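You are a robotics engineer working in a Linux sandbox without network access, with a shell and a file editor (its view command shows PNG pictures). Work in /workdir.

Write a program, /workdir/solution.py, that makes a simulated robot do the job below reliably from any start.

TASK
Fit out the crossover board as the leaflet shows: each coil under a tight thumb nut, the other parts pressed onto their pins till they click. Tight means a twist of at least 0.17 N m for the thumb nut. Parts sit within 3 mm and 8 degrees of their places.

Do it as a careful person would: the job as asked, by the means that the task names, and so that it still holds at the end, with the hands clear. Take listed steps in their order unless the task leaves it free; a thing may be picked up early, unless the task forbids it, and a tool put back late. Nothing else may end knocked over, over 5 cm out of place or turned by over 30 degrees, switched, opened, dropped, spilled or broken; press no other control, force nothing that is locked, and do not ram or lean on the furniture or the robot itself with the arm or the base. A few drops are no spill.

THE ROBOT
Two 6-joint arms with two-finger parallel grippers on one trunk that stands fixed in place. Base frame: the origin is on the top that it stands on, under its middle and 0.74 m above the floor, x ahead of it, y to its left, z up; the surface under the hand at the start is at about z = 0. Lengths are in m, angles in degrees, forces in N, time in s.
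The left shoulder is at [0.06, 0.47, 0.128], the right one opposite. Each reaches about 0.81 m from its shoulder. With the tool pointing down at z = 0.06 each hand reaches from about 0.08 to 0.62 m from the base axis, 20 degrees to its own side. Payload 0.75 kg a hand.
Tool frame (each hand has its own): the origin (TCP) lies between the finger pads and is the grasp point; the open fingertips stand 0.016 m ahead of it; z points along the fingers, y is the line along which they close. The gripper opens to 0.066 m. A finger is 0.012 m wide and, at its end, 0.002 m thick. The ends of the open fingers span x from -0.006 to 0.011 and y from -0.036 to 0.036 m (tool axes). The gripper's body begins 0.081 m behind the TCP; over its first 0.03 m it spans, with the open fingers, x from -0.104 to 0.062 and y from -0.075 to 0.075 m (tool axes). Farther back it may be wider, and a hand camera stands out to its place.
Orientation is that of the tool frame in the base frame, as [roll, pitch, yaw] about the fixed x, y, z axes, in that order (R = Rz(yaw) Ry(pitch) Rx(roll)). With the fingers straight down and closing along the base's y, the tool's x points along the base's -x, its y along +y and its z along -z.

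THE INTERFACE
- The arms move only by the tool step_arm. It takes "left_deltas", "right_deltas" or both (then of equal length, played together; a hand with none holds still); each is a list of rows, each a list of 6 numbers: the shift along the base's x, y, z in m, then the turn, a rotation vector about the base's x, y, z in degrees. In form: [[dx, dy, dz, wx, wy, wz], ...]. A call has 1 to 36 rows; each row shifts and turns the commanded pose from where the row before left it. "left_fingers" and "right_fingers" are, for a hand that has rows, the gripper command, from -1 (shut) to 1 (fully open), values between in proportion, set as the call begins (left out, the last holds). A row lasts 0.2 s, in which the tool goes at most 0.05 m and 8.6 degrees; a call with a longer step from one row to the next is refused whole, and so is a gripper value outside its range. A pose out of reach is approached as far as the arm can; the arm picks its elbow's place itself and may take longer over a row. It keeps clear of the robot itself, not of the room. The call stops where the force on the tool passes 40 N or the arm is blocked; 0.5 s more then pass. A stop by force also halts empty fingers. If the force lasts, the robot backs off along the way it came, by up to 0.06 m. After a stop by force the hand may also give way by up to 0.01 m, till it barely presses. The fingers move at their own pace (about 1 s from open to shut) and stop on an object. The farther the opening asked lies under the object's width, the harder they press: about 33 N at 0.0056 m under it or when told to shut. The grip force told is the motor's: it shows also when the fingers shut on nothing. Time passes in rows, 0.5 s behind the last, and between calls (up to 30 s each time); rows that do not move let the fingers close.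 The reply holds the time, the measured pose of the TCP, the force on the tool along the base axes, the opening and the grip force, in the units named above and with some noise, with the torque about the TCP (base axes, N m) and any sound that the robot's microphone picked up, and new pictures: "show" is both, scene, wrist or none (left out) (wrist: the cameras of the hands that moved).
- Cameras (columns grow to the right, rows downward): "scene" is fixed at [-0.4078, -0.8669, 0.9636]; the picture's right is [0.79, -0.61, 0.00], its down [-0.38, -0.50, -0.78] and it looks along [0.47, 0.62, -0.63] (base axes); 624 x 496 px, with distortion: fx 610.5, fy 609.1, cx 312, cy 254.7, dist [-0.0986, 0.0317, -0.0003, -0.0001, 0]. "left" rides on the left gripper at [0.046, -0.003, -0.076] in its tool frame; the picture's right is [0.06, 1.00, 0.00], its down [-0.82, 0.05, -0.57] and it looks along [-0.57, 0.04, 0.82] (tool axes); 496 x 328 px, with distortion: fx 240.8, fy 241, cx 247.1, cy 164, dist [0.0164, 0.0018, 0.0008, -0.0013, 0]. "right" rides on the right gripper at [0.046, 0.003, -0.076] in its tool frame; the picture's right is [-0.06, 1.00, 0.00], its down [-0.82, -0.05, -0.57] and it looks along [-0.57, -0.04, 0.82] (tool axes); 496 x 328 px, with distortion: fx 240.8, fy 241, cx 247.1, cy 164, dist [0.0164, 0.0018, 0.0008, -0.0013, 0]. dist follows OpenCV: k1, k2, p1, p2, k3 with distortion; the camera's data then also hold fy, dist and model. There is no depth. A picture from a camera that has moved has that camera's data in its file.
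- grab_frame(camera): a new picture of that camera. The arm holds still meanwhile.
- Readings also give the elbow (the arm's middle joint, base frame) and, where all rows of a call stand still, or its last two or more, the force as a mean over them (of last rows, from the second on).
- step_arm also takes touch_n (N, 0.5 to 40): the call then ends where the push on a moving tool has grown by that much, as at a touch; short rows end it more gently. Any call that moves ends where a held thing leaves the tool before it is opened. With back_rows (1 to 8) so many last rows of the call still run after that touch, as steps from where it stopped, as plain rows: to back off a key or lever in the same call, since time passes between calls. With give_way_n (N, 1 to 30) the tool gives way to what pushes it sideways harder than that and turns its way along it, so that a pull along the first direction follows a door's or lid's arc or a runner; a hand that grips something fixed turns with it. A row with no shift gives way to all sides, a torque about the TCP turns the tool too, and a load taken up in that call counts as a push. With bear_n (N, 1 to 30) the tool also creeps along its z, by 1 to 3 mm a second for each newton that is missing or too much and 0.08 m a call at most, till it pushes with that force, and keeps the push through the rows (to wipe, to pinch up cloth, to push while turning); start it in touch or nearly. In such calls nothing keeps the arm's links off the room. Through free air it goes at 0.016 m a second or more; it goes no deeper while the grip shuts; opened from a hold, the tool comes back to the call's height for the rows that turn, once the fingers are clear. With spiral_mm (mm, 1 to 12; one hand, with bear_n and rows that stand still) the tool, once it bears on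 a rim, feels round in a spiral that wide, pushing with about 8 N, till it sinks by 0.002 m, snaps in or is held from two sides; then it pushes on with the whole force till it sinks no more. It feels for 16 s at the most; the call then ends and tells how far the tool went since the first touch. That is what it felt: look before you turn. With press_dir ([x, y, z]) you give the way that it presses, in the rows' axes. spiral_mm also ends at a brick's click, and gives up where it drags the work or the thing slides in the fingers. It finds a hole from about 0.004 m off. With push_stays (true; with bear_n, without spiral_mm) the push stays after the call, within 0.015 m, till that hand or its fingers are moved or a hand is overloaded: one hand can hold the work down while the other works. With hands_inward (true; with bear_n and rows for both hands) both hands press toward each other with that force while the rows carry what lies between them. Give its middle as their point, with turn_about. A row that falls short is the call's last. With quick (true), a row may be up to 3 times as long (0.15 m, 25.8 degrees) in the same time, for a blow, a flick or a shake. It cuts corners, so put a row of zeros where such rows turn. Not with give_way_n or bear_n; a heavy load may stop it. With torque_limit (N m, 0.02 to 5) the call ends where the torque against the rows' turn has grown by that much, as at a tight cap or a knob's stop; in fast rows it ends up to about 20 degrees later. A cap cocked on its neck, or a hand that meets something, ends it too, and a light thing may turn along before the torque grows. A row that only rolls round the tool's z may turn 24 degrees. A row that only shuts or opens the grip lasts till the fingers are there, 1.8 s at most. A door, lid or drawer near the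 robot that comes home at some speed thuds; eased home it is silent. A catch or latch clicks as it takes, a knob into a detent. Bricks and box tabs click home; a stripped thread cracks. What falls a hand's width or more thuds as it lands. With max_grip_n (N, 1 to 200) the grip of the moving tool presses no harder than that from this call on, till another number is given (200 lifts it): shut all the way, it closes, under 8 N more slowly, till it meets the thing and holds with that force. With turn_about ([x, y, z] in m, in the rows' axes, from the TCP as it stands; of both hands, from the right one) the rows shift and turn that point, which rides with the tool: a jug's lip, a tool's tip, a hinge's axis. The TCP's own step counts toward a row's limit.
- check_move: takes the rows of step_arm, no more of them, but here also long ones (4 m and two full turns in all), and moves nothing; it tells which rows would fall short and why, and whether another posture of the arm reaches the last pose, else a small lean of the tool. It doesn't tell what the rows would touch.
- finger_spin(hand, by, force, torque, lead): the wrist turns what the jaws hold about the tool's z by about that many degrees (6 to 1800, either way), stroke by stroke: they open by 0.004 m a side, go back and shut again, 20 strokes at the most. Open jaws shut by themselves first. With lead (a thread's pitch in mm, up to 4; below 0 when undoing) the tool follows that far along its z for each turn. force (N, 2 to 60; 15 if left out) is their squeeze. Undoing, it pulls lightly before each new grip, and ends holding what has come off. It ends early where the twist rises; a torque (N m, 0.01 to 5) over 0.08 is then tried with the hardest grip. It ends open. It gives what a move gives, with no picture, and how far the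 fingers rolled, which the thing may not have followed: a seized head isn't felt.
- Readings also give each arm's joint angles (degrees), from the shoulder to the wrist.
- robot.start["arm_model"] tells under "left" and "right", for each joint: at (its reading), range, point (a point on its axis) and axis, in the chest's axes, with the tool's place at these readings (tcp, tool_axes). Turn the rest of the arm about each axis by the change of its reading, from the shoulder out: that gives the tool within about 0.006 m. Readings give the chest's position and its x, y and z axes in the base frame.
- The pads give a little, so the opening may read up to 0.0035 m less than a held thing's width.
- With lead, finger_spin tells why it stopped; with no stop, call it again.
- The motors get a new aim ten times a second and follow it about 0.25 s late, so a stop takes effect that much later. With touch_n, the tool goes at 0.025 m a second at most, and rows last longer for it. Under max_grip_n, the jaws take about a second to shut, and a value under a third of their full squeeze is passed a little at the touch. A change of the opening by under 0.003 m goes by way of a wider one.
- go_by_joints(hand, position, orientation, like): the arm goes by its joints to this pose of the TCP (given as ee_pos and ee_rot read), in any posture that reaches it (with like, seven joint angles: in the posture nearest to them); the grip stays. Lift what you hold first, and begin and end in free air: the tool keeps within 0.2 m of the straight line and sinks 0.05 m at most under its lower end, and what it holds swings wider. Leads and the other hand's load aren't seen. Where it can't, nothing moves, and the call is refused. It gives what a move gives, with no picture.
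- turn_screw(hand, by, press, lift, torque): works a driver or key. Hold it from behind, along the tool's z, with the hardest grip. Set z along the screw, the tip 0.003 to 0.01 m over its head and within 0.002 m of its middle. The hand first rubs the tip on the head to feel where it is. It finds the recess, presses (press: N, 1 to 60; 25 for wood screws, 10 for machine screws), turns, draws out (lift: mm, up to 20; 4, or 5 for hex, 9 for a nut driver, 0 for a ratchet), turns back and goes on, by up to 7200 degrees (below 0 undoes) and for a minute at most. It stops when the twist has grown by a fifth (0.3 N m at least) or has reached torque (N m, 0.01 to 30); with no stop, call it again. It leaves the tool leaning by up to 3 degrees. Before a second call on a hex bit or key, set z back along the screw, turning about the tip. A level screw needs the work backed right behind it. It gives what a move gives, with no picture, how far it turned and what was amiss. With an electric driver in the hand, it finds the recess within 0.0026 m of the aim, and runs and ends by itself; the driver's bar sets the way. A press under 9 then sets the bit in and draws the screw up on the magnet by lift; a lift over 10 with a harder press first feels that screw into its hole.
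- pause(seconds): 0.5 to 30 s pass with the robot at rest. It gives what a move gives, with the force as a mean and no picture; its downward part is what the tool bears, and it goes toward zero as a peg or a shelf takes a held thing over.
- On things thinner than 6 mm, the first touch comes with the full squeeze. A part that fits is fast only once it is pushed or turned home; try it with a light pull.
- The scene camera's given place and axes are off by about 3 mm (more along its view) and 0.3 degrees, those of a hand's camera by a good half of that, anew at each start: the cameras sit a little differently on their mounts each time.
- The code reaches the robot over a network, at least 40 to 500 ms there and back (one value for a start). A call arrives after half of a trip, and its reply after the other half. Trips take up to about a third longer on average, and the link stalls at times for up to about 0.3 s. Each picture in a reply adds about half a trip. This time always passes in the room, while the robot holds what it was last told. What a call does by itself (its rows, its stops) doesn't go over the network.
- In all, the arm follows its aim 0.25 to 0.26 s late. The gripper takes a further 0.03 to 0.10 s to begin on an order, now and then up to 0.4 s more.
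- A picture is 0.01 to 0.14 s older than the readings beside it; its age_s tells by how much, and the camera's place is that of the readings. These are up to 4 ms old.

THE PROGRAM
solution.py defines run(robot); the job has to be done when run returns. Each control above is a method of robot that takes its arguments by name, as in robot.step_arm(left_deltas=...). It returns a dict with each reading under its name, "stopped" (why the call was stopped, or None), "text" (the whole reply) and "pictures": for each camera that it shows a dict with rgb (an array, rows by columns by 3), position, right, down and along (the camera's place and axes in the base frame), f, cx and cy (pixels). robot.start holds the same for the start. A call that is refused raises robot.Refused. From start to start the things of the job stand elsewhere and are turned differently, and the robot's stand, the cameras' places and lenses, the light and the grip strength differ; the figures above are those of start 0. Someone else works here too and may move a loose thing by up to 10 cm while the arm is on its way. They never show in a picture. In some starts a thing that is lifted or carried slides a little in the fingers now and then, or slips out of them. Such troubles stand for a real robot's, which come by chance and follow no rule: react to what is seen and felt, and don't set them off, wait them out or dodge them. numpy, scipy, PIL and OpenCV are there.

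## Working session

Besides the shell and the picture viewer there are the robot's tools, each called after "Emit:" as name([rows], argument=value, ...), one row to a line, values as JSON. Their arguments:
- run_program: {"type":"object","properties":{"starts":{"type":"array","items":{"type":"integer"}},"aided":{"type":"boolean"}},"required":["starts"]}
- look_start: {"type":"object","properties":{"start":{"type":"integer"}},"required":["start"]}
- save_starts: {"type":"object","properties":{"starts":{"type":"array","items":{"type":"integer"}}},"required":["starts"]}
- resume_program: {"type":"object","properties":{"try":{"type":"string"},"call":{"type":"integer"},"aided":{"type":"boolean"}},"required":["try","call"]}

Start 0 reads:
clock: 0.0
left_ee_pos: [0.2789, 0.0741, 0.2826]
left_ee_rot: [179.2, -0.5, 179.6]
left_contact_force: [0.0, -0.7, 0.6]
left_wrist_torque: [0.0, 0.01, 0.03]
left_grip_width: 0.0659
left_grip_force: 0.0
left_joint angles: [61.1, 23.4, 0.0, 46.7, 0.1, 111.0, 60.7]
left_elbow: [0.142, 0.3195, 0.3789]
right_ee_pos: [0.3189, -0.1521, 0.2368]
right_ee_rot: [-179.5, -0.4, -179.7]
right_contact_force: [-1.4, -0.3, 0.3]
right_wrist_torque: [0.04, 0.01, -0.02]
right_grip_width: 0.0659
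right_grip_force: 0.0
right_joint angles: [50.9, 10.5, 0.0, 74.8, 0.0, 95.4, 50.5]
right_elbow: [0.1327, -0.382, 0.4115]
chest position: [0.0001, 0.0001, 0.1282]
chest axes: [[1.0, -0.0002, 0.0], [0.0002, 1.0, 0.0], [0.0, 0.0, 1.0]]
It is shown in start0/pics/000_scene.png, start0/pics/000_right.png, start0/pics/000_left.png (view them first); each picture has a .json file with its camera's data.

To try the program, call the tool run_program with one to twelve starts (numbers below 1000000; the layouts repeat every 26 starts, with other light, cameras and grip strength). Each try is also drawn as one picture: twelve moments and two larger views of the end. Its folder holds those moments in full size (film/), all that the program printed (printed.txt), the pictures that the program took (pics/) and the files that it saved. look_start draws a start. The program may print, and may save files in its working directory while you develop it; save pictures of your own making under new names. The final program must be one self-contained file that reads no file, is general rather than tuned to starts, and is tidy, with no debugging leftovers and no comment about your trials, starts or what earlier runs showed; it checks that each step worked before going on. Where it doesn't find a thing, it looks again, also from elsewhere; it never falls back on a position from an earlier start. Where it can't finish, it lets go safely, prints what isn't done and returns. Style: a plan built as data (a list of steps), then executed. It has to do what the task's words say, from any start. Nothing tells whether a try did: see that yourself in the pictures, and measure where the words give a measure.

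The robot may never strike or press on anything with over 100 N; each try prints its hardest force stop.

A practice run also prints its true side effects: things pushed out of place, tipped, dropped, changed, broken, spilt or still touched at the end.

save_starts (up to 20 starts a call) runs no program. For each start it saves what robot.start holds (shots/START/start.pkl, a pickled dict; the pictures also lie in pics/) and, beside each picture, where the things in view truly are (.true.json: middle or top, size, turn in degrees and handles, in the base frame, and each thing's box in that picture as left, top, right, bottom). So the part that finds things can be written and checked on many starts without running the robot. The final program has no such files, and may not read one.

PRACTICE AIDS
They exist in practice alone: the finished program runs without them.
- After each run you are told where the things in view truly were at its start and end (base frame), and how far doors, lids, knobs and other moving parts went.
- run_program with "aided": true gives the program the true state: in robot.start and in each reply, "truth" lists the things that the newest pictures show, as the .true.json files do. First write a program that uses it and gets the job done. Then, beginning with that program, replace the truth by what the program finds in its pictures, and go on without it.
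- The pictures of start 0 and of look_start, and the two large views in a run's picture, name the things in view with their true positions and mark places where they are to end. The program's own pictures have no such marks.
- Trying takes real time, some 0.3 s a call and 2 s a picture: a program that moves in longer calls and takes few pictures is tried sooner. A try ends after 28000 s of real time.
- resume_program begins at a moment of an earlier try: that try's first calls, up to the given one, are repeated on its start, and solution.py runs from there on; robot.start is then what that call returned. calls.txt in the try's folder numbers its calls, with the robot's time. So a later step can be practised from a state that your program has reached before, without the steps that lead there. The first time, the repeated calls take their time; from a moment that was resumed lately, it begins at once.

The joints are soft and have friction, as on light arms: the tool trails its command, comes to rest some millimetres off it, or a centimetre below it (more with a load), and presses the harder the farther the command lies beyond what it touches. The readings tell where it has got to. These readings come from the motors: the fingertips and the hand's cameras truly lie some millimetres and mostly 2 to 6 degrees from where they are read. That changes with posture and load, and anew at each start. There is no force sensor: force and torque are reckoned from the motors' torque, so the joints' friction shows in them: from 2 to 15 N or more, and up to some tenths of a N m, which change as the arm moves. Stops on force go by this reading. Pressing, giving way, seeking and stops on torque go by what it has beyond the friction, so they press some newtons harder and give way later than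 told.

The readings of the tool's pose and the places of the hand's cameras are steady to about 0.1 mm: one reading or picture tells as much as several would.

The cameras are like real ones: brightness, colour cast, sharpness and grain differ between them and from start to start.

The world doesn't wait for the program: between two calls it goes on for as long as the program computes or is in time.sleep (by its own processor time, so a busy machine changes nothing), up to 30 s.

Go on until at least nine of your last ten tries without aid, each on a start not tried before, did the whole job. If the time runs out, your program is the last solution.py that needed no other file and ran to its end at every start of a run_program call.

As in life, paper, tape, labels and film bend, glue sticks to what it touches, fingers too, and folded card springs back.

```bash
cd /workdir; ls -laR . | head -50; cat start0/pics/*.json; nproc; free -g; python3 -c "import cv2, scipy, numpy, sys; print(cv2.__version__, scipy.__version__, numpy.__version__, sys.version)"; pip list 2>/dev/null
```

```text
.:
total 16
drwxr-xr-x  4 agent agent 4096 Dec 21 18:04 .
drwxr-xr-x 22 root  root  4096 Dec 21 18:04 ..
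drwxr-xr-x  2 agent agent 4096 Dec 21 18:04 pics
drwxr-xr-x  3 agent agent 4096 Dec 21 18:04 start0

./pics:
total 8
drwxr-xr-x 2 agent agent 4096 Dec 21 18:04 .
drwxr-xr-x 4 agent agent 4096 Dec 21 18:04 ..

./start0:
total 12
drwxr-xr-x 3 agent agent 4096 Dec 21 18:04 .
drwxr-xr-x 4 agent agent 4096 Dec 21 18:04 ..
drwxr-xr-x 2 agent agent 4096 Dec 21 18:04 pics

./start0/pics:
total 844
drwxr-xr-x 2 agent agent   4096 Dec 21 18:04 .
drwxr-xr-x 3 agent agent   4096 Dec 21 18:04 ..
-rw-r--r-- 1 agent agent    275 Jan  1  1970 000_left.json
-rw-r--r-- 1 agent agent 224901 Jan  1  1970 000_left.png
-rw-r--r-- 1 agent agent    276 Jan  1  1970 000_right.json
-rw-r--r-- 1 agent agent 219228 Jan  1  1970 000_right.png
-rw-r--r-- 1 agent agent    279 Jan  1  1970 000_scene.json
-rw-r--r-- 1 agent agent 395802 Jan  1  1970 000_scene.png
{"position": [0.2332, 0.071, 0.3586], "right": [-0.0514, 0.9986, 0.0155], "down": [0.8218, 0.0335, 0.5689], "along": [0.5675, 0.0419, -0.8223], "f": 240.8, "cx": 247.1, "cy": 164.0, "fy": 241.0, "dist": [0.0164, 0.0018, 0.0008, -0.0013, 0], "model": "radial", "age_s": 0.066}{"position": [0.2726, -0.1486, 0.3123], "right": [0.0567, 0.9984, -0.0098], "down": [0.8206, -0.041, 0.57], "along": [0.5686, -0.0403, -0.8216], "f": 240.8, "cx": 247.1, "cy": 164.0, "fy": 241.0, "dist": [0.0164, 0.0018, 0.0008, -0.0013, 0], "model": "radial", "age_s": 0.067}{"position": [-0.4078, -0.8669, 0.9636], "right": [0.7942, -0.6077, 0.0], "down": [-0.3822, -0.4995, -0.7774], "along": [0.4725, 0.6174, -0.629], "f": 610.5, "cx": 312.0, "cy": 254.7, "fy": 609.1, "dist": [-0.0986, 0.0317, -0.0003, -0.0001, 0], "model": "radial", "age_s": 0.067}2
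               total        used        free      shared  buff/cache   available
Mem:               3           0           3           0           0           3
Swap:              0           0           0
4.12.0 1.16.1 2.3.5 3.13.15 (main, Aug  5 2026, 12:25:43) [GCC 15.3.0]
```

View /workdir/start0/pics/000_scene.png

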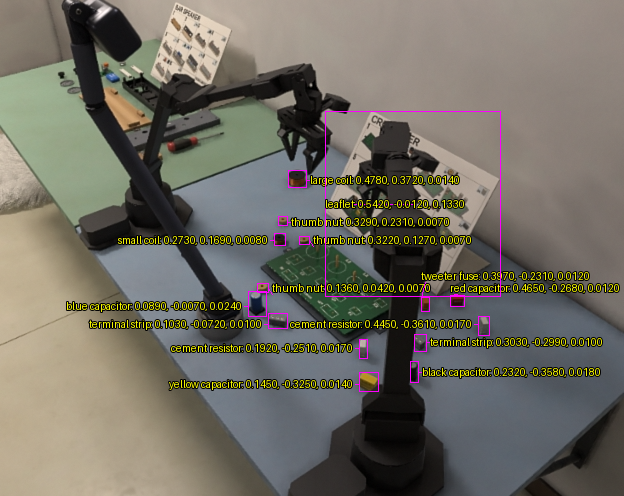

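View /workdir/start0/pics/000_right.png

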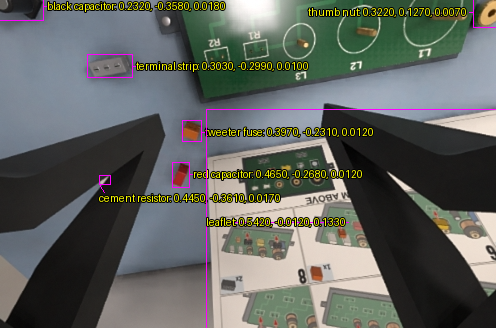

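View /workdir/start0/pics/000_left.png

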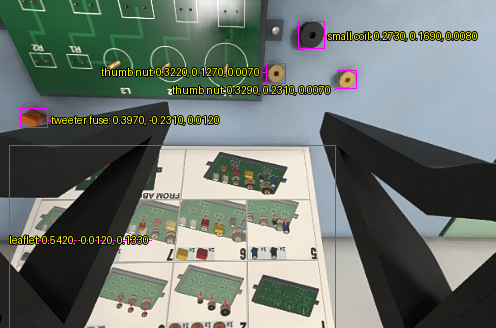

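Emit:
save_starts(starts=[0,1,2,3,4,5,6,7,8,9,10,11,12,13,14,15,16,17,18,19])

```text
shots/0: start.pkl, pics/000_scene.true.json, pics/000_right.true.json, pics/000_left.true.json
shots/1: start.pkl, pics/000_scene.true.json, pics/000_right.true.json, pics/000_left.true.json
shots/2: start.pkl, pics/000_scene.true.json, pics/000_right.true.json, pics/000_left.true.json
shots/3: start.pkl, pics/000_scene.true.json, pics/000_right.true.json, pics/000_left.true.json
shots/4: start.pkl, pics/000_scene.true.json, pics/000_right.true.json, pics/000_left.true.json
shots/5: start.pkl, pics/000_scene.true.json, pics/000_right.true.json, pics/000_left.true.json
shots/6: start.pkl, pics/000_scene.true.json, pics/000_right.true.json, pics/000_left.true.json
shots/7: start.pkl, pics/000_scene.true.json, pics/000_right.true.json, pics/000_left.true.json
shots/8: start.pkl, pics/000_scene.true.json, pics/000_right.true.json, pics/000_left.true.json
shots/9: start.pkl, pics/000_scene.true.json, pics/000_right.true.json, pics/000_left.true.json
shots/10: start.pkl, pics/000_scene.true.json, pics/000_right.true.json, pics/000_left.true.json
shots/11: start.pkl, pics/000_scene.true.json, pics/000_right.true.json, pics/000_left.true.json
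shots/12: start.pkl, pics/000_scene.true.json, pics/000_right.true.json, pics/000_left.true.json
shots/13: start.pkl, pics/000_scene.true.json, pics/000_right.true.json, pics/000_left.true.json
shots/14: start.pkl, pics/000_scene.true.json, pics/000_right.true.json, pics/000_left.true.json
shots/15: start.pkl, pics/000_scene.true.json, pics/000_right.true.json, pics/000_left.true.json
shots/16: start.pkl, pics/000_scene.true.json, pics/000_right.true.json, pics/000_left.true.json
shots/17: start.pkl, pics/000_scene.true.json, pics/000_right.true.json, pics/000_left.true.json
shots/18: start.pkl, pics/000_scene.true.json, pics/000_right.true.json, pics/000_left.true.json
shots/19: start.pkl, pics/000_scene.true.json, pics/000_right.true.json, pics/000_left.true.json
```

Emit:
look_start(start=1)

```text
clock: 0.0
left_ee_pos: [0.3434, 0.0797, 0.235]
left_ee_rot: [179.2, -0.5, 179.7]
left_contact_force: [-1.1, 0.1, 0.6]
left_wrist_torque: [0.02, 0.02, 0.06]
left_grip_width: 0.0659
left_grip_force: 0.0
left_joint angles: [54.0, 28.2, 0.0, 48.2, 0.0, 104.5, 53.7]
left_elbow: [0.1707, 0.3112, 0.3645]
right_ee_pos: [0.3115, -0.1659, 0.2359]
right_ee_rot: [-179.3, -0.6, -179.8]
right_contact_force: [-0.1, -0.8, -1.7]
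right_wrist_torque: [0.04, 0.0, 0.01]
right_grip_width: 0.066
right_grip_force: 0.0
right_joint angles: [50.4, 7.5, 0.0, 79.0, 0.0, 94.4, 50.1]
right_elbow: [0.1209, -0.3945, 0.4163]
chest position: [0.0001, 0.0, 0.1281]
chest axes: [[1.0, -0.0002, 0.0], [0.0002, 1.0, 0.0], [0.0, 0.0, 1.0]]
pictures: runs/002_start1/pics/000_scene.png, runs/002_start1/pics/000_right.png, runs/002_start1/pics/000_left.png
```

```bash
cd /workdir; ls shots/0/pics; cat shots/0/pics/000_scene.true.json; echo; python3 -c "
import pickle
d=pickle.load(open('shots/0/start.pkl','rb'))
for k,v in d.items():
    if k=='pictures':
        for c,p in v.items(): print(c,{a:(b if a!='rgb' else b.shape) for a,b in p.items()})
    else: print(k,':',v)
"
```

```text
000_left.json
000_left.png
000_left.true.json
000_right.json
000_right.png
000_right.true.json
000_scene.json
000_scene.png
000_scene.true.json
{"time_s": 0.0, "things": [{"name": "large coil", "centre": [0.478, 0.372, 0.014], "size": [0.052, 0.052, 0.028], "yaw": 171.0, "tilt": 0, "foot_top_z": [0.0, 0.028], "box": [288, 170, 306, 187]}, {"name": "small coil", "centre": [0.273, 0.169, 0.008], "size": [0.03, 0.03, 0.016], "yaw": 30.0, "tilt": 0, "foot_top_z": [0.0, 0.016], "box": [274, 233, 285, 245]}, {"name": "thumb nut", "centre": [0.322, 0.127, 0.007], "size": [0.025, 0.025, 0.013], "yaw": -179.0, "tilt": 0, "foot_top_z": [0.0, 0.013], "box": [299, 236, 309, 244]}, {"name": "thumb nut", "centre": [0.329, 0.231, 0.007], "size": [0.025, 0.025, 0.013], "yaw": 107.0, "tilt": 0, "foot_top_z": [0.0, 0.013], "box": [278, 216, 287, 225]}, {"name": "thumb nut", "centre": [0.136, 0.042, 0.007], "size": [0.025, 0.025, 0.013], "yaw": 28.0, "tilt": 0, "foot_top_z": [0.0, 0.013], "box": [257, 283, 268, 292]}, {"name": "blue capacitor", "centre": [0.089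, -0.007, 0.024], "size": [0.028, 0.028, 0.048], "yaw": -176.0, "tilt": 0, "foot_top_z": [0.0, 0.048], "box": [248, 291, 266, 316]}, {"name": "black capacitor", "centre": [0.232, -0.358, 0.018], "size": [0.022, 0.022, 0.036], "yaw": -144.0, "tilt": 0, "foot_top_z": [0.0, 0.036], "box": [410, 361, 418, 382]}, {"name": "yellow capacitor", "centre": [0.145, -0.325, 0.014], "size": [0.034, 0.018, 0.028], "yaw": -70.0, "tilt": 0, "foot_top_z": [0.0, 0.028], "box": [359, 372, 378, 391]}, {"name": "red capacitor", "centre": [0.465, -0.268, 0.012], "size": [0.026, 0.014, 0.023], "yaw": -37.0, "tilt": 0, "foot_top_z": [0.0, 0.023], "box": [450, 295, 464, 306]}, {"name": "tweeter fuse", "centre": [0.397, -0.231, 0.012], "size": [0.02, 0.013, 0.024], "yaw": -123.0, "tilt": 0, "foot_top_z": [0.0, 0.024], "box": [421, 297, 429, 311]}, {"name": "cement resistor", "centre": [0.445, -0.361, 0.017], "size": [0.022, 0.013, 0.034], "yaw": 56.0, "tilt": 0, "foot_top_z": [0.0, 0.034], "box": [478, 316, 489, 335]}, {"name": "cement resistor", "centre": [0.192, -0.251, 0.017], "size": [0.022, 0.013, 0.034], "yaw": -136.0, "tilt": 0, "foot_top_z": [0.0, 0.034], "box": [359, 339, 367, 358]}, {"name": "terminal strip", "centre": [0.103, -0.072, 0.01], "size": [0.038, 0.016, 0.02], "yaw": 128.0, "tilt": 0, "foot_top_z": [0.0, 0.02], "box": [268, 313, 287, 328]}, {"name": "terminal strip", "centre": [0.303, -0.299, 0.01], "size": [0.038, 0.016, 0.02], "yaw": -91.0, "tilt": 0, "foot_top_z": [0.0, 0.02], "box": [414, 334, 426, 351]}, {"name": "leaflet", "centre": [0.542, -0.012, 0.133], "size": [0.42, 0.193, 0.265], "yaw": -90.0, "tilt": 0, "foot_top_z": [0.0, 0.265], "box": [325, 111, 500, 296]}]}
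stopped : None
text : clock: 0.0
left_ee_pos: [0.2789, 0.0741, 0.2826]
left_ee_rot: [179.2, -0.5, 179.6]
left_contact_force: [0.0, -0.7, 0.6]
left_wrist_torque: [0.0, 0.01, 0.03]
left_grip_width: 0.0659
left_grip_force: 0.0
left_joint angles: [61.1, 23.4, 0.0, 46.7, 0.1, 111.0, 60.7]
left_elbow: [0.142, 0.3195, 0.3789]
right_ee_pos: [0.3189, -0.1521, 0.2368]
right_ee_rot: [-179.5, -0.4, -179.7]
right_contact_force: [-1.4, -0.3, 0.3]
right_wrist_torque: [0.04, 0.01, -0.02]
right_grip_width: 0.0659
right_grip_force: 0.0
right_joint angles: [50.9, 10.5, 0.0, 74.8, 0.0, 95.4, 50.5]
right_elbow: [0.1327, -0.382, 0.4115]
chest position: [0.0001, 0.0001, 0.1282]
chest axes: [[1.0, -0.0002, 0.0], [0.0002, 1.0, 0.0], [0.0, 0.0, 1.0]]
clock : 0.0
left_ee_pos : [0.2789, 0.0741, 0.2826]
left_ee_rot : [179.2, -0.5, 179.6]
left_contact_force : [0.0, -0.7, 0.6]
left_wrist_torque : [0.0, 0.01, 0.03]
left_grip_width : 0.0659
left_grip_force : 0.0
left_joint angles : [61.1, 23.4, 0.0, 46.7, 0.1, 111.0, 60.7]
left_elbow : [0.142, 0.3195, 0.3789]
right_ee_pos : [0.3189, -0.1521, 0.2368]
right_ee_rot : [-179.5, -0.4, -179.7]
right_contact_force : [-1.4, -0.3, 0.3]
right_wrist_torque : [0.04, 0.01, -0.02]
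right_grip_width : 0.0659
right_grip_force : 0.0
right_joint angles : [50.9, 10.5, 0.0, 74.8, 0.0, 95.4, 50.5]
right_elbow : [0.1327, -0.382, 0.4115]
chest position : [0.0001, 0.0001, 0.1282]
chest axes : [[1.0, -0.0002, 0.0], [0.0002, 1.0, 0.0], [0.0, 0.0, 1.0]]
scene {'position': array([-0.4078, -0.8669,  0.9636]), 'right': array([ 0.7942, -0.6077,  0.    ]), 'down': array([-0.3822, -0.4995, -0.7774]), 'along': array([ 0.4725,  0.6174, -0.629 ]), 'f': 610.5, 'cx': 312.0, 'cy': 254.7, 'fy': 609.1, 'dist': array([-0.0986,  0.0317, -0.0003, -0.0001,  0.    ]), 'model': 'radial', 'age_s': 0.067, 'rgb': (496, 624, 3)}
right {'position': array([ 0.2726, -0.1486,  0.3123]), 'right': array([ 0.0567,  0.9984, -0.0098]), 'down': array([ 0.8206, -0.041 ,  0.57  ]), 'along': array([ 0.5686, -0.0403, -0.8216]), 'f': 240.8, 'cx': 247.1, 'cy': 164.0, 'fy': 241.0, 'dist': array([ 0.0164,  0.0018,  0.0008, -0.0013,  0.    ]), 'model': 'radial', 'age_s': 0.067, 'rgb': (328, 496, 3)}
left {'position': array([0.2332, 0.071 , 0.3586]), 'right': array([-0.0514,  0.9986,  0.0155]), 'down': array([0.8218, 0.0335, 0.5689]), 'along': array([ 0.5675,  0.0419, -0.8223]), 'f': 240.8, 'cx': 247.1, 'cy': 164.0, 'fy': 241.0, 'dist': array([ 0.0164,  0.0018,  0.0008, -0.0013,  0.    ]), 'model': 'radial', 'age_s': 0.066, 'rgb': (328, 496, 3)}
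arm_model : {'left': {'at': [61.05, 23.37, 0.0, 46.67, 0.08, 110.95, 60.67], 'range': [[-175.0, 175.0], [-104.0, 70.0], [0.0, 0.0], [2.0, 178.0], [-175.0, 175.0], [-105.0, 126.0], [-175.0, 175.0]], 'point': [[0.06, 0.47, -0.048], [0.06, 0.47, 0.0], [0.06, 0.47, 0.0], [0.1441, 0.318, 0.2518], [0.235, 0.1535, 0.3201], [0.2805, 0.0713, 0.3542], [0.2795, 0.0728, 0.2495]], 'axis': [[0.0, 0.0, -1.0], [0.8751, 0.484, 0.0], [0.0, 0.0, 0.0], [0.8751, 0.484, 0.0], [-0.4549, 0.8225, -0.3413], [0.8753, 0.4836, -0.0013], [0.0096, -0.0146, 0.9998]], 'slides': [False, False, False, False, False, False, False], 'tcp': [0.2787, 0.0742, 0.1545], 'tool_axes': [[-0.9999, 0.0063, 0.0089], [0.0064, 0.9999, 0.0146], [-0.0088, 0.0146, -0.9999]]}, 'right': {'at': [50.86, 10.54, 0.0, 74.8, 0.02, 95.39, 50.5], 'range': [[-175.0, 175.0], [-104.0, 70.0], [0.0, 0.0], [2.0, 178.0], [-175.0, 175.0], [-105.0, 126.0], [-175.0, 175.0]], 'point': [[0.06, -0.47, -0.048], [0.06, -0.47, 0.0], [0.06, -0.47, 0.0], [0.1316, -0.382, 0.2841], [0.2574, -0.2274, 0.3003], [0.3204, -0.1501, 0.3085], [0.3195, -0.1512, 0.2037]], 'axis': [[0.0, 0.0, 1.0], [-0.7756, 0.6313, 0.0], [0.0, 0.0, 0.0], [-0.7756, 0.6313, 0.0], [0.6292, 0.773, 0.0812], [-0.7756, 0.6313, 0.0003], [-0.0082, -0.0096, -0.9999]], 'slides': [False, False, False, False, False, False, False], 'tcp': [0.3188, -0.1521, 0.1087], 'tool_axes': [[-1.0, -0.0054, 0.0075], [-0.0055, 0.9999, -0.0096], [-0.0074, -0.0096, -0.9999]]}}
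```

View /workdir/runs/002_start1/pics/000_scene.png

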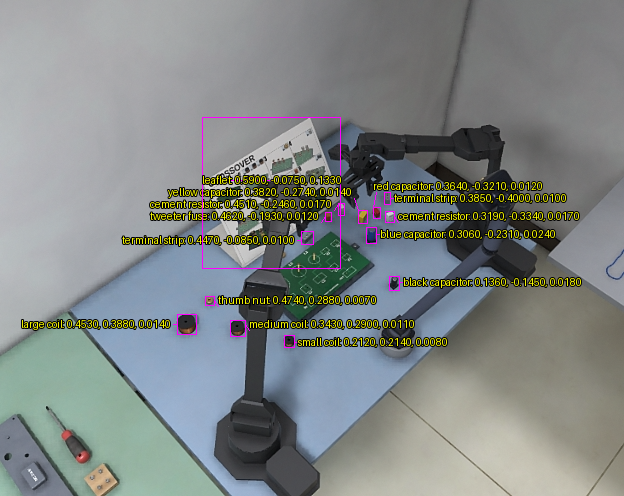

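Emit:
save_starts(starts=[20,21,22,23,24,25,26,27])

```text
shots/20: start.pkl, pics/000_scene.true.json, pics/000_right.true.json, pics/000_left.true.json
shots/21: start.pkl, pics/000_scene.true.json, pics/000_right.true.json, pics/000_left.true.json
shots/22: start.pkl, pics/000_scene.true.json, pics/000_right.true.json, pics/000_left.true.json
shots/23: start.pkl, pics/000_scene.true.json, pics/000_right.true.json, pics/000_left.true.json
shots/24: start.pkl, pics/000_scene.true.json, pics/000_right.true.json, pics/000_left.true.json
shots/25: start.pkl, pics/000_scene.true.json, pics/000_right.true.json, pics/000_left.true.json
shots/26: start.pkl, pics/000_scene.true.json, pics/000_right.true.json, pics/000_left.true.json
shots/27: start.pkl, pics/000_scene.true.json, pics/000_right.true.json, pics/000_left.true.json
```

```bash
cd /workdir; mkdir -p dev v; cat > dev/mont.py <<'E'
import cv2, numpy as np, sys
def montage(ims, cols, scale=1.0, labels=None):
    out=[]
    h=max(i.shape[0] for i in ims); w=max(i.shape[1] for i in ims)
    for k,i in enumerate(ims):
        c=np.zeros((h,w,3),np.uint8); c[:i.shape[0],:i.shape[1]]=i
        if scale!=1: c=cv2.resize(c,None,fx=scale,fy=scale,interpolation=cv2.INTER_AREA if scale<1 else cv2.INTER_CUBIC)
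        if labels is not None: cv2.putText(c,str(labels[k]),(4,16),cv2.FONT_HERSHEY_SIMPLEX,0.5,(0,255,255),1,cv2.LINE_AA)
        out.append(c)
    while len(out)%cols: out.append(np.zeros_like(out[0]))
    return np.vstack([np.hstack(out[i:i+cols]) for i in range(0,len(out),cols)])
E
python3 - <<'E'
import sys; sys.path.insert(0,'dev')
from mont import *
import json,pickle
ims=[cv2.imread(f'shots/{s}/pics/000_scene.png') for s in range(0,9)]
cv2.imwrite('v/a.png',montage(ims,3,1,list(range(9))))
for s in range(28):
    things={}
    seen=[]
    for c in ['scene','left','right']:
        for t in json.load(open(f'shots/{s}/pics/000_{c}.true.json'))['things']:
            key=(t['name'],tuple(t['centre']))
            if key not in things: things[key]=t
    d=pickle.load(open(f'shots/{s}/start.pkl','rb'))
    print(s,d['pictures']['scene']['position'],len(things), d['left_ee_pos'],d['right_ee_pos'],d['arm_model']['left']['point'][0])
    if s in(0,1,2,26):
        for k,t in sorted(things.items()): print('   ',t['name'],t['centre'],t['size'],t['yaw'],t['tilt'])
E
```

```text
0 [-0.4078 -0.8669  0.9636] 15 [0.2789, 0.0741, 0.2826] [0.3189, -0.1521, 0.2368] [0.06, 0.47, -0.048]
    black capacitor [0.232, -0.358, 0.018] [0.022, 0.022, 0.036] -144.0 0
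    blue capacitor [0.089, -0.007, 0.024] [0.028, 0.028, 0.048] -176.0 0
    cement resistor [0.192, -0.251, 0.017] [0.022, 0.013, 0.034] -136.0 0
    cement resistor [0.445, -0.361, 0.017] [0.022, 0.013, 0.034] 56.0 0
    large coil [0.478, 0.372, 0.014] [0.052, 0.052, 0.028] 171.0 0
    leaflet [0.542, -0.012, 0.133] [0.42, 0.193, 0.265] -90.0 0
    red capacitor [0.465, -0.268, 0.012] [0.026, 0.014, 0.023] -37.0 0
    small coil [0.273, 0.169, 0.008] [0.03, 0.03, 0.016] 30.0 0
    terminal strip [0.103, -0.072, 0.01] [0.038, 0.016, 0.02] 128.0 0
    terminal strip [0.303, -0.299, 0.01] [0.038, 0.016, 0.02] -91.0 0
    thumb nut [0.136, 0.042, 0.007] [0.025, 0.025, 0.013] 28.0 0
    thumb nut [0.322, 0.127, 0.007] [0.025, 0.025, 0.013] -179.0 0
    thumb nut [0.329, 0.231, 0.007] [0.025, 0.025, 0.013] 107.0 0
    tweeter fuse [0.397, -0.231, 0.012] [0.02, 0.013, 0.024] -123.0 0
    yellow capacitor [0.145, -0.325, 0.014] [0.034, 0.018, 0.028] -70.0 0
1 [-0.4423  0.7747  1.493 ] 16 [0.3434, 0.0797, 0.235] [0.3115, -0.1659, 0.2359] [0.06, 0.47, -0.048]
    black capacitor [0.136, -0.145, 0.018] [0.022, 0.022, 0.036] -92.0 0
    blue capacitor [0.306, -0.231, 0.024] [0.028, 0.028, 0.048] -38.0 0
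    cement resistor [0.319, -0.334, 0.017] [0.022, 0.013, 0.034] 75.0 0
    cement resistor [0.451, -0.246, 0.017] [0.022, 0.013, 0.034] -18.0 0
    large coil [0.453, 0.388, 0.014] [0.052, 0.052, 0.028] -175.0 0
    leaflet [0.59, -0.075, 0.133] [0.42, 0.193, 0.265] -91.0 0
    medium coil [0.343, 0.29, 0.011] [0.04, 0.04, 0.022] -58.0 0
    red capacitor [0.364, -0.321, 0.012] [0.026, 0.014, 0.023] 165.0 0
    small coil [0.212, 0.214, 0.008] [0.03, 0.03, 0.016] 153.0 0
    terminal strip [0.385, -0.4, 0.01] [0.038, 0.016, 0.02] 134.0 0
    terminal strip [0.447, -0.085, 0.01] [0.038, 0.016, 0.02] 96.0 0
    thumb nut [0.387, 0.215, 0.007] [0.025, 0.025, 0.013] -163.0 0
    thumb nut [0.452, 0.02, 0.007] [0.025, 0.025, 0.013] 47.0 0
    thumb nut [0.474, 0.288, 0.007] [0.025, 0.025, 0.013] 55.0 0
    tweeter fuse [0.462, -0.193, 0.012] [0.02, 0.013, 0.024] -30.0 0
    yellow capacitor [0.382, -0.274, 0.014] [0.034, 0.018, 0.028] -72.0 0
2 [-0.1288 -0.9385  1.0572] 16 [0.3339, 0.1135, 0.2572] [0.3229, -0.1419, 0.2358] [0.06, 0.47, -0.048]
    black capacitor [0.42, -0.25, 0.018] [0.022, 0.022, 0.036] 55.0 0
    blue capacitor [0.505, -0.381, 0.024] [0.028, 0.028, 0.048] -35.0 0
    cement resistor [0.493, -0.102, 0.017] [0.022, 0.013, 0.034] -149.0 0
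    cement resistor [0.498, -0.143, 0.017] [0.022, 0.013, 0.034] -168.0 0
    large coil [0.464, 0.031, 0.014] [0.052, 0.052, 0.028] 85.0 0
    leaflet [0.627, 0.02, 0.133] [0.42, 0.193, 0.265] -89.0 0
    medium coil [0.429, 0.286, 0.011] [0.04, 0.04, 0.022] -11.0 0
    red capacitor [0.366, -0.209, 0.012] [0.026, 0.014, 0.023] -164.0 0
    small coil [0.225, 0.309, 0.008] [0.03, 0.03, 0.016] 136.0 0
    terminal strip [0.206, -0.493, 0.01] [0.038, 0.016, 0.02] -32.0 0
    terminal strip [0.305, -0.403, 0.01] [0.038, 0.016, 0.02] 2.0 0
    thumb nut [0.361, 0.23, 0.007] [0.025, 0.025, 0.013] -90.0 0
    thumb nut [0.444, 0.446, 0.007] [0.025, 0.025, 0.013] 132.0 0
    thumb nut [0.453, 0.126, 0.007] [0.025, 0.025, 0.013] 62.0 0
    tweeter fuse [0.54, -0.267, 0.012] [0.02, 0.013, 0.024] 1.0 0
    yellow capacitor [0.347, -0.28, 0.014] [0.034, 0.018, 0.028] -61.0 0
3 [-0.3848  0.8603  1.0342] 16 [0.3495, 0.0431, 0.2345] [0.3959, -0.3725, 0.2711] [0.06, 0.47, -0.048]
4 [-0.6534  0.7931  0.8394] 15 [0.3483, 0.0548, 0.2347] [0.3494, -0.2274, 0.2365] [0.06, 0.47, -0.048]
5 [-0.6455  0.8944  1.412 ] 16 [0.2877, 0.0112, 0.2345] [0.2686, -0.2304, 0.3172] [0.06, 0.47, -0.048]
6 [-0.1069  1.418   1.1814] 16 [0.3236, 0.1407, 0.2361] [0.3173, -0.1534, 0.2359] [0.06, 0.47, -0.048]
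7 [-0.4269 -1.1677  1.1858] 16 [0.2734, 0.0904, 0.2804] [0.3065, -0.1738, 0.2363] [0.06, 0.47, -0.048]
8 [-0.3652  0.7769  1.1211] 15 [0.3543, 0.2215, 0.2365] [0.3478, -0.0628, 0.2346] [0.06, 0.47, -0.048]
9 [-0.102   0.5338  0.9785] 16 [0.287, 0.0222, 0.2348] [0.3153, -0.2739, 0.2855] [0.06, 0.47, -0.048]
10 [-0.2166  0.4733  0.941 ] 16 [0.2848, 0.044, 0.2662] [0.344, -0.237, 0.2369] [0.06, 0.47, -0.048]
11 [0.0102 0.5699 0.8516] 16 [0.2848, 0.0462, 0.2767] [0.2962, -0.2957, 0.3096] [0.06, 0.47, -0.048]
12 [-0.1452  0.8035  1.2393] 16 [0.3583, 0.2131, 0.2357] [0.3252, -0.1367, 0.2361] [0.06, 0.47, -0.048]
13 [-0.2075  0.3722  1.417 ] 16 [0.3498, 0.042, 0.2349] [0.301, -0.2897, 0.3085] [0.06, 0.47, -0.048]
14 [-0.7579  1.014   1.1559] 16 [0.339, 0.0969, 0.2348] [0.301, -0.1845, 0.2684] [0.06, 0.47, -0.048]
15 [-0.3388 -0.5814  0.6646] 14 [0.3349, 0.1096, 0.2356] [0.3297, -0.1242, 0.2354] [0.06, 0.47, -0.048]
16 [-0.0923 -1.0217  0.8915] 16 [0.3396, 0.0967, 0.2675] [0.3154, -0.1592, 0.2837] [0.06, 0.47, -0.048]
17 [-0.2573  0.67    1.2994] 16 [0.3305, 0.1218, 0.236] [0.3066, -0.1739, 0.2363] [0.06, 0.47, -0.048]
18 [-0.0309  0.5278  0.9178] 16 [0.3212, 0.1459, 0.2359] [0.3112, -0.1669, 0.2365] [0.06, 0.47, -0.048]
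19 [-0.2512 -0.5541  0.7816] 16 [0.2791, 0.073, 0.2717] [0.3506, -0.2266, 0.2368] [0.06, 0.47, -0.048]
20 [-0.1075 -0.7788  1.0887] 15 [0.3168, 0.155, 0.2356] [0.3303, -0.1232, 0.2581] [0.06, 0.47, -0.048]
21 [0.0464 0.8881 0.4104] 16 [0.3225, 0.144, 0.2732] [0.3153, -0.1587, 0.2364] [0.06, 0.47, -0.048]
22 [-0.5392 -1.0815  1.095 ] 14 [0.3126, 0.1645, 0.2364] [0.3322, -0.1178, 0.2357] [0.06, 0.47, -0.048]
23 [-0.1483  0.489   0.9769] 16 [0.3958, 0.4705, 0.2318] [0.3268, -0.3357, 0.2372] [0.06, 0.47, -0.048]
24 [-0.1588 -1.1097  0.9506] 15 [0.2765, 0.0828, 0.2716] [0.3136, -0.1626, 0.2894] [0.06, 0.47, -0.048]
25 [0.0225 0.1357 1.1201] 16 [0.3418, 0.0879, 0.2351] [0.3019, -0.1832, 0.2677] [0.06, 0.47, -0.048]
26 [-0.1945  0.8053  1.1665] 15 [0.3397, 0.0938, 0.2349] [0.311, -0.167, 0.2365] [0.06, 0.47, -0.048]
    black capacitor [0.232, -0.358, 0.018] [0.022, 0.022, 0.036] -144.0 0
    blue capacitor [0.089, -0.007, 0.024] [0.028, 0.028, 0.048] -176.0 0
    cement resistor [0.192, -0.251, 0.017] [0.022, 0.013, 0.034] -136.0 0
    cement resistor [0.445, -0.361, 0.017] [0.022, 0.013, 0.034] 56.0 0
    large coil [0.478, 0.372, 0.014] [0.052, 0.052, 0.028] 171.0 0
    leaflet [0.542, -0.012, 0.133] [0.42, 0.193, 0.265] -90.0 0
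    medium coil [0.063, 0.268, 0.011] [0.04, 0.04, 0.022] -10.0 0
    red capacitor [0.465, -0.268, 0.012] [0.026, 0.014, 0.023] -37.0 0
    terminal strip [0.103, -0.072, 0.01] [0.038, 0.016, 0.02] 128.0 0
    terminal strip [0.303, -0.299, 0.01] [0.038, 0.016, 0.02] -91.0 0
    thumb nut [0.136, 0.042, 0.007] [0.025, 0.025, 0.013] 28.0 0
    thumb nut [0.322, 0.127, 0.007] [0.025, 0.025, 0.013] -179.0 0
    thumb nut [0.329, 0.231, 0.007] [0.025, 0.025, 0.013] 107.0 0
    tweeter fuse [0.397, -0.231, 0.012] [0.02, 0.013, 0.024] -123.0 0
    yellow capacitor [0.145, -0.325, 0.014] [0.034, 0.018, 0.028] -70.0 0
27 [-0.0964  0.7149  1.1804] 15 [0.3382, 0.1001, 0.2353] [0.3086, -0.1721, 0.2852] [0.06, 0.47, -0.048]
```

View /workdir/v/a.png

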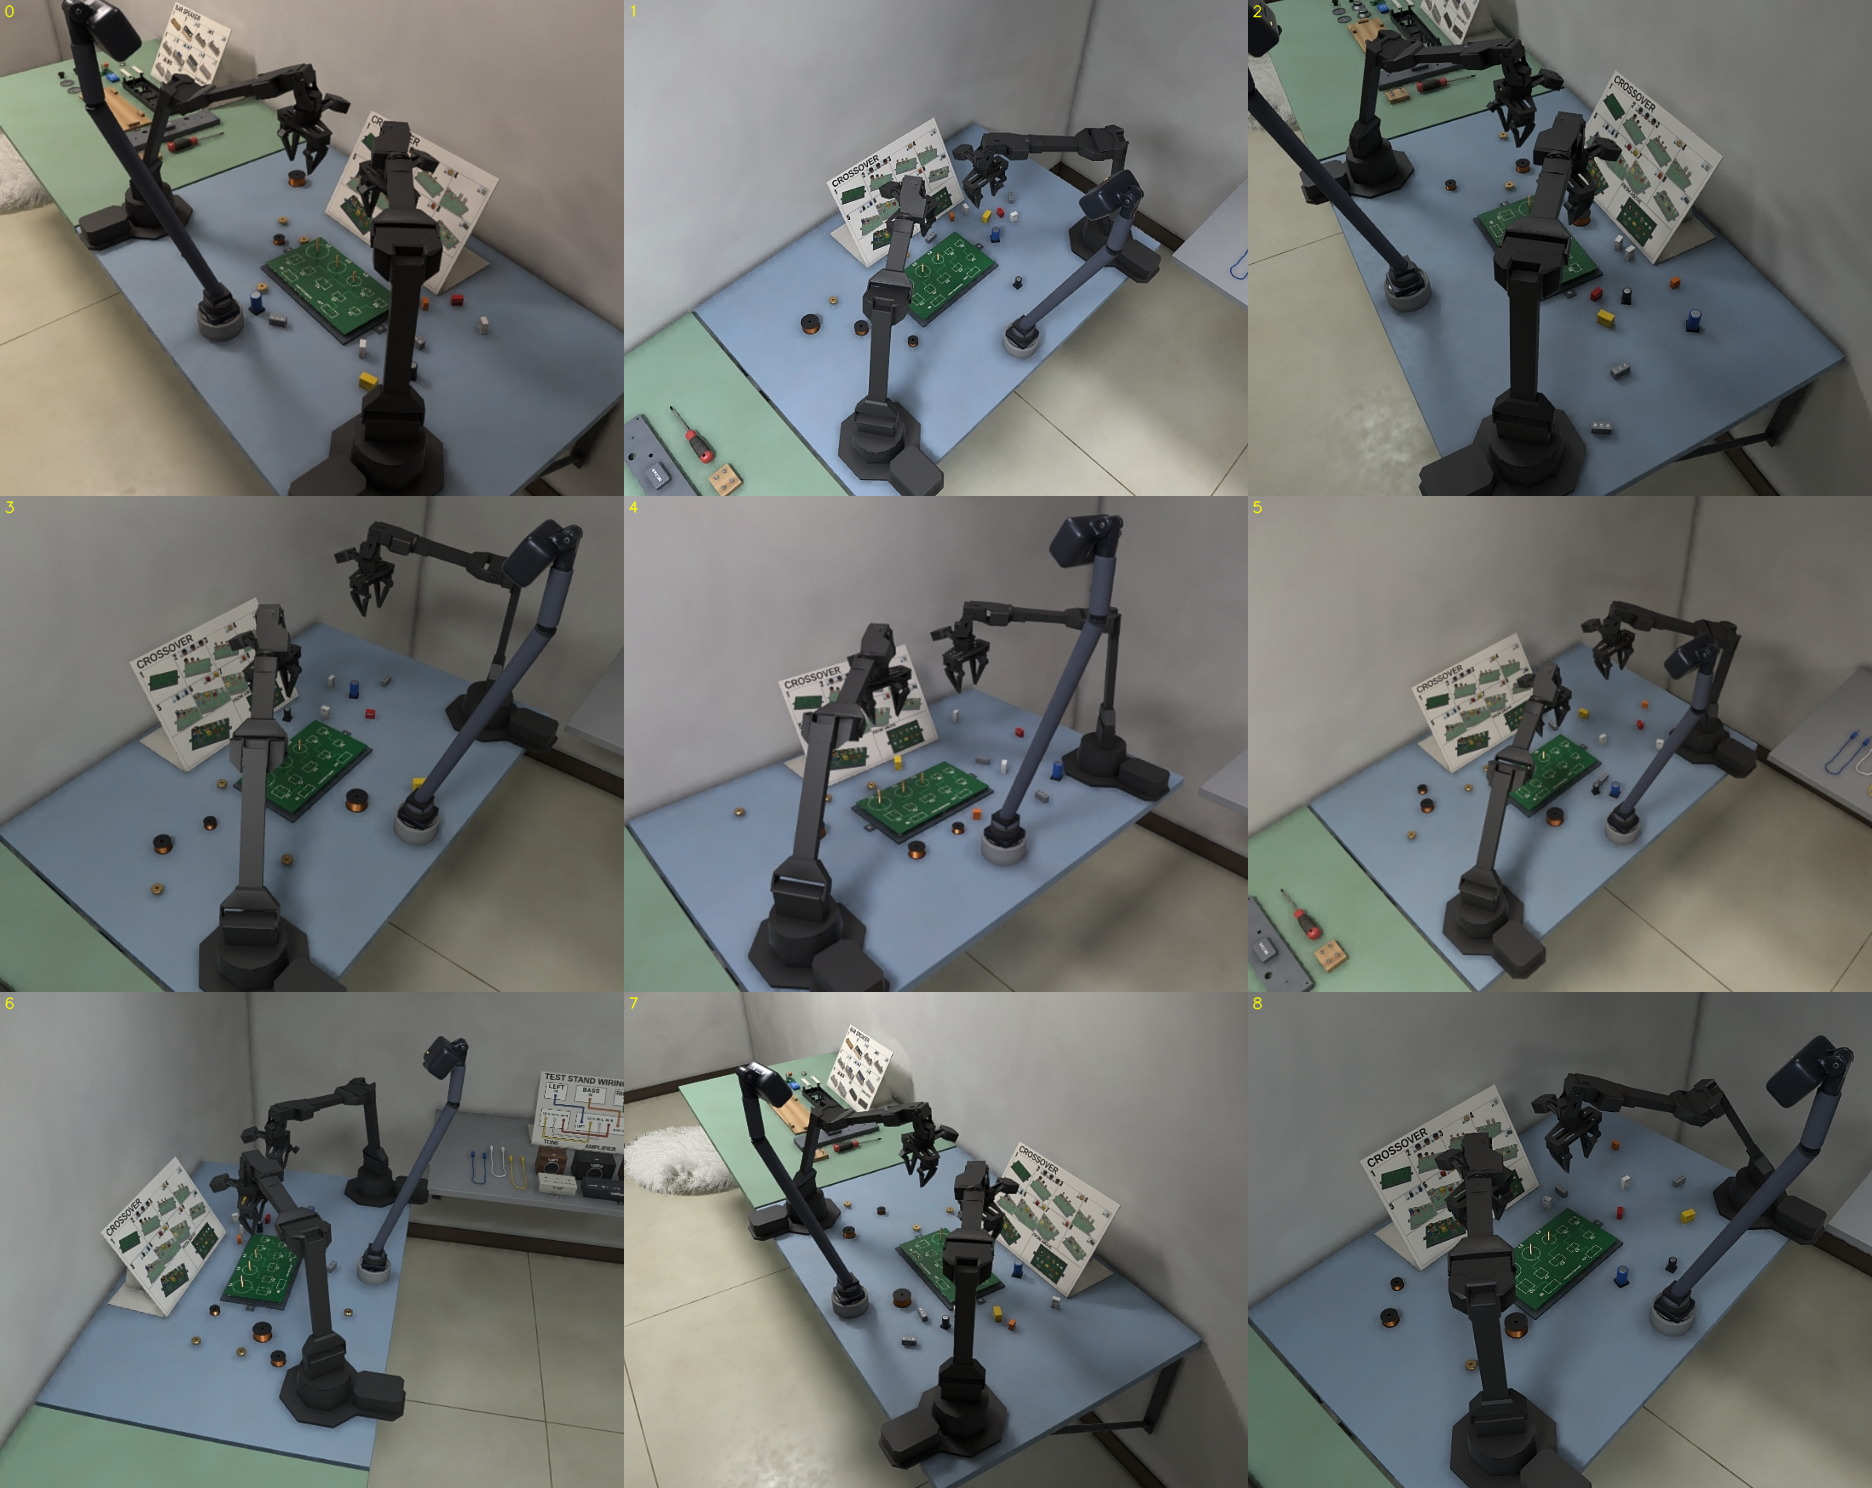

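```bash
cd /workdir; cat > dev/lay.py <<'E'
import json,pickle,numpy as np,cv2
def things_of(s):
    things={}
    for c in ['scene','left','right']:
        for t in json.load(open(f'/workdir/shots/{s}/pics/000_{c}.true.json'))['things']:
            key=(t['name'],tuple(t['centre']))
            if key not in things: things[key]=t
    return list(things.values())
if __name__=='__main__':
    im=np.full((900,1300,3),255,np.uint8)
    def P(x,y): return (int(650-y*1000),int(800-x*1000))
    for g in np.arange(-0.6,0.61,0.1): cv2.line(im,P(-0.1,g),P(0.8,g),(220,220,220),1)
    for g in np.arange(0,0.81,0.1): cv2.line(im,P(g,-0.65),P(g,0.65),(220,220,220),1)
    col={'coil':(0,0,0),'nut':(0,160,200)}
    names=set()
    for s in range(26):
        T=things_of(s)
        dmin=9
        for t in T:
            names.add((t['name'],tuple(t['size']),t['tilt']))
            x,y,z=t['centre']
            if t['name']=='leaflet':
                a=np.radians(t['yaw']); R=np.array([[np.cos(a),-np.sin(a)],[np.sin(a),np.cos(a)]])
                pts=[P(*(np.array([x,y])+R@(np.array(t['size'][:2])/2*k))) for k in [(1,1),(1,-1),(-1,-1),(-1,1)]]
                cv2.polylines(im,[np.array(pts)],True,(200,100,200),1); L=t; continue
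            c=(0,0,0) if 'coil' in t['name'] else (0,160,220) if 'nut' in t['name'] else (255,0,0)
            cv2.circle(im,P(x,y),int(t['size'][0]*500),c,1)
            cv2.putText(im,str(s),P(x-0.004,y+0.006),0,0.3,c)
        gaps=[]
        for i,t in enumerate(T):
            for u in T[:i]:
                if 'leaflet' in (t['name'],u['name']): continue
                gaps.append((round(np.hypot(*(np.array(t['centre'][:2])-u['centre'][:2])),3),t['name'],u['name']))
        print(s,L['centre'],L['yaw'],sorted(gaps)[:2])
    for sh in (0.47,-0.47): cv2.circle(im,P(0.06,sh),100,(0,0,255),2)
    cv2.imwrite('/workdir/v/a.png',im)
    for n in sorted(names): print(n)
E
python3 dev/lay.py
cat > solution.py <<'E'
import numpy as np, pickle
from scipy.spatial.transform import Rotation as Rot
def run(robot):
    print(robot.start.keys())
    print(robot.start.get('truth'))
    st={'r':robot.start}
    cmd={h:(np.array(robot.start[h+'_ee_pos']),Rot.from_euler('xyz',robot.start[h+'_ee_rot'],degrees=True)) for h in ('left','right')}
    log=[]
    def go(h,p,R,show='wrist'):
        p0,R0=cmd[h]
        d=np.array(p)-p0; w=(R*R0.inv()).as_rotvec(degrees=True)
        n=int(max(np.linalg.norm(d)/0.04,np.linalg.norm(w)/8,1))+1
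        rows=[list(d/n)+list(w/n)]*n+[[0]*6]*2
        r=robot.step_arm(**{h+'_deltas':rows},show=show)
        cmd[h]=(np.array(p),R)
        print(r['text'])
        print('CMD',p,R.as_euler('xyz',degrees=True))
        log.append(r)
        return r
    def ori(yaw,tilt):
        return Rot.from_euler('z',yaw,degrees=True)*Rot.from_euler('y',-tilt,degrees=True)*Rot.from_euler('xyz',[180,0,180],degrees=True)
    go('right',[0.3,-0.35,0.25],ori(0,0))
    go('left',[0.30,0.0,0.25],ori(0,0))
    go('left',[0.36,0.0,0.17],ori(0,20))
    go('left',[0.40,0.10,0.17],ori(0,30))
    go('left',[0.40,-0.08,0.17],ori(0,30))
    go('left',[0.38,0.0,0.10],ori(0,30))
    go('left',[0.30,0.0,0.15],ori(0,-20))
    go('left',[0.22,0.0,0.15],ori(0,-20))
    go('left',[0.22,0.0,0.10],ori(0,0))
    pickle.dump(log,open('log.pkl','wb'))
E
```

```text
0 [0.542, -0.012, 0.133] -90.0 [(np.float64(0.065), 'thumb nut', 'small coil'), (np.float64(0.066), 'terminal strip', 'blue capacitor')]
1 [0.59, -0.075, 0.133] -91.0 [(np.float64(0.047), 'cement resistor', 'red capacitor'), (np.float64(0.05), 'red capacitor', 'yellow capacitor')]
2 [0.627, 0.02, 0.133] -89.0 [(np.float64(0.041), 'cement resistor', 'cement resistor'), (np.float64(0.068), 'red capacitor', 'black capacitor')]
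3 [0.625, -0.016, 0.133] -92.0 [(np.float64(0.066), 'terminal strip', 'black capacitor'), (np.float64(0.079), 'cement resistor', 'blue capacitor')]
4 [0.579, -0.035, 0.133] -90.0 [(np.float64(0.068), 'tweeter fuse', 'small coil'), (np.float64(0.073), 'terminal strip', 'cement resistor')]
5 [0.623, 0.001, 0.133] -90.0 [(np.float64(0.054), 'terminal strip', 'black capacitor'), (np.float64(0.058), 'black capacitor', 'blue capacitor')]
6 [0.613, 0.093, 0.133] -95.0 [(np.float64(0.056), 'cement resistor', 'black capacitor'), (np.float64(0.056), 'cement resistor', 'tweeter fuse')]
7 [0.62, -0.077, 0.133] -87.0 [(np.float64(0.053), 'tweeter fuse', 'yellow capacitor'), (np.float64(0.054), 'cement resistor', 'black capacitor')]
8 [0.629, 0.083, 0.133] -90.0 [(np.float64(0.065), 'terminal strip', 'cement resistor'), (np.float64(0.103), 'small coil', 'medium coil')]
9 [0.622, 0.038, 0.133] -88.0 [(np.float64(0.052), 'cement resistor', 'black capacitor'), (np.float64(0.079), 'yellow capacitor', 'black capacitor')]
10 [0.61, 0.021, 0.133] -89.0 [(np.float64(0.053), 'blue capacitor', 'thumb nut'), (np.float64(0.055), 'cement resistor', 'yellow capacitor')]
11 [0.578, -0.067, 0.133] -91.0 [(np.float64(0.055), 'yellow capacitor', 'black capacitor'), (np.float64(0.063), 'terminal strip', 'red capacitor')]
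12 [0.569, 0.05, 0.133] -90.0 [(np.float64(0.052), 'tweeter fuse', 'black capacitor'), (np.float64(0.054), 'cement resistor', 'blue capacitor')]
13 [0.615, -0.014, 0.133] -90.0 [(np.float64(0.068), 'thumb nut', 'thumb nut'), (np.float64(0.07), 'cement resistor', 'cement resistor')]
14 [0.589, 0.039, 0.133] -86.0 [(np.float64(0.058), 'terminal strip', 'terminal strip'), (np.float64(0.062), 'thumb nut', 'medium coil')]
15 [0.561, 0.108, 0.133] -92.0 [(np.float64(0.047), 'cement resistor', 'cement resistor'), (np.float64(0.052), 'black capacitor', 'blue capacitor')]
16 [0.63, -0.03, 0.133] -91.0 [(np.float64(0.052), 'tweeter fuse', 'black capacitor'), (np.float64(0.086), 'cement resistor', 'black capacitor')]
17 [0.62, -0.012, 0.133] -88.0 [(np.float64(0.065), 'black capacitor', 'thumb nut'), (np.float64(0.07), 'red capacitor', 'blue capacitor')]
18 [0.57, -0.035, 0.133] -90.0 [(np.float64(0.063), 'thumb nut', 'small coil'), (np.float64(0.067), 'tweeter fuse', 'yellow capacitor')]
19 [0.568, -0.008, 0.133] -91.0 [(np.float64(0.072), 'terminal strip', 'blue capacitor'), (np.float64(0.083), 'terminal strip', 'tweeter fuse')]
20 [0.63, 0.04, 0.133] -90.0 [(np.float64(0.052), 'terminal strip', 'red capacitor'), (np.float64(0.069), 'cement resistor', 'tweeter fuse')]
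21 [0.606, 0.032, 0.133] -92.0 [(np.float64(0.075), 'thumb nut', 'small coil'), (np.float64(0.077), 'thumb nut', 'thumb nut')]
22 [0.608, 0.032, 0.133] -86.0 [(np.float64(0.085), 'terminal strip', 'black capacitor'), (np.float64(0.09), 'terminal strip', 'red capacitor')]
23 [0.608, 0.032, 0.133] -86.0 [(np.float64(0.067), 'cement resistor', 'thumb nut'), (np.float64(0.087), 'terminal strip', 'yellow capacitor')]
24 [0.612, -0.104, 0.133] -93.0 [(np.float64(0.042), 'cement resistor', 'tweeter fuse'), (np.float64(0.087), 'yellow capacitor', 'black capacitor')]
25 [0.569, 0.055, 0.133] -89.0 [(np.float64(0.041), 'cement resistor', 'red capacitor'), (np.float64(0.053), 'cement resistor', 'red capacitor')]
('black capacitor', (0.022, 0.022, 0.036), 0)
('blue capacitor', (0.028, 0.028, 0.048), 0)
('cement resistor', (0.022, 0.013, 0.034), 0)
('cross screwdriver', (0.204, 0.034, 0.031), 0)
('large coil', (0.052, 0.052, 0.028), 0)
('leaflet', (0.42, 0.193, 0.265), 0)
('medium coil', (0.04, 0.04, 0.022), 0)
('red capacitor', (0.026, 0.014, 0.023), 0)
('small coil', (0.03, 0.03, 0.016), 0)
('terminal strip', (0.038, 0.016, 0.02), 0)
('thumb nut', (0.025, 0.025, 0.013), 0)
('tweeter fuse', (0.02, 0.013, 0.024), 0)
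('yellow capacitor', (0.034, 0.018, 0.028), 0)
```

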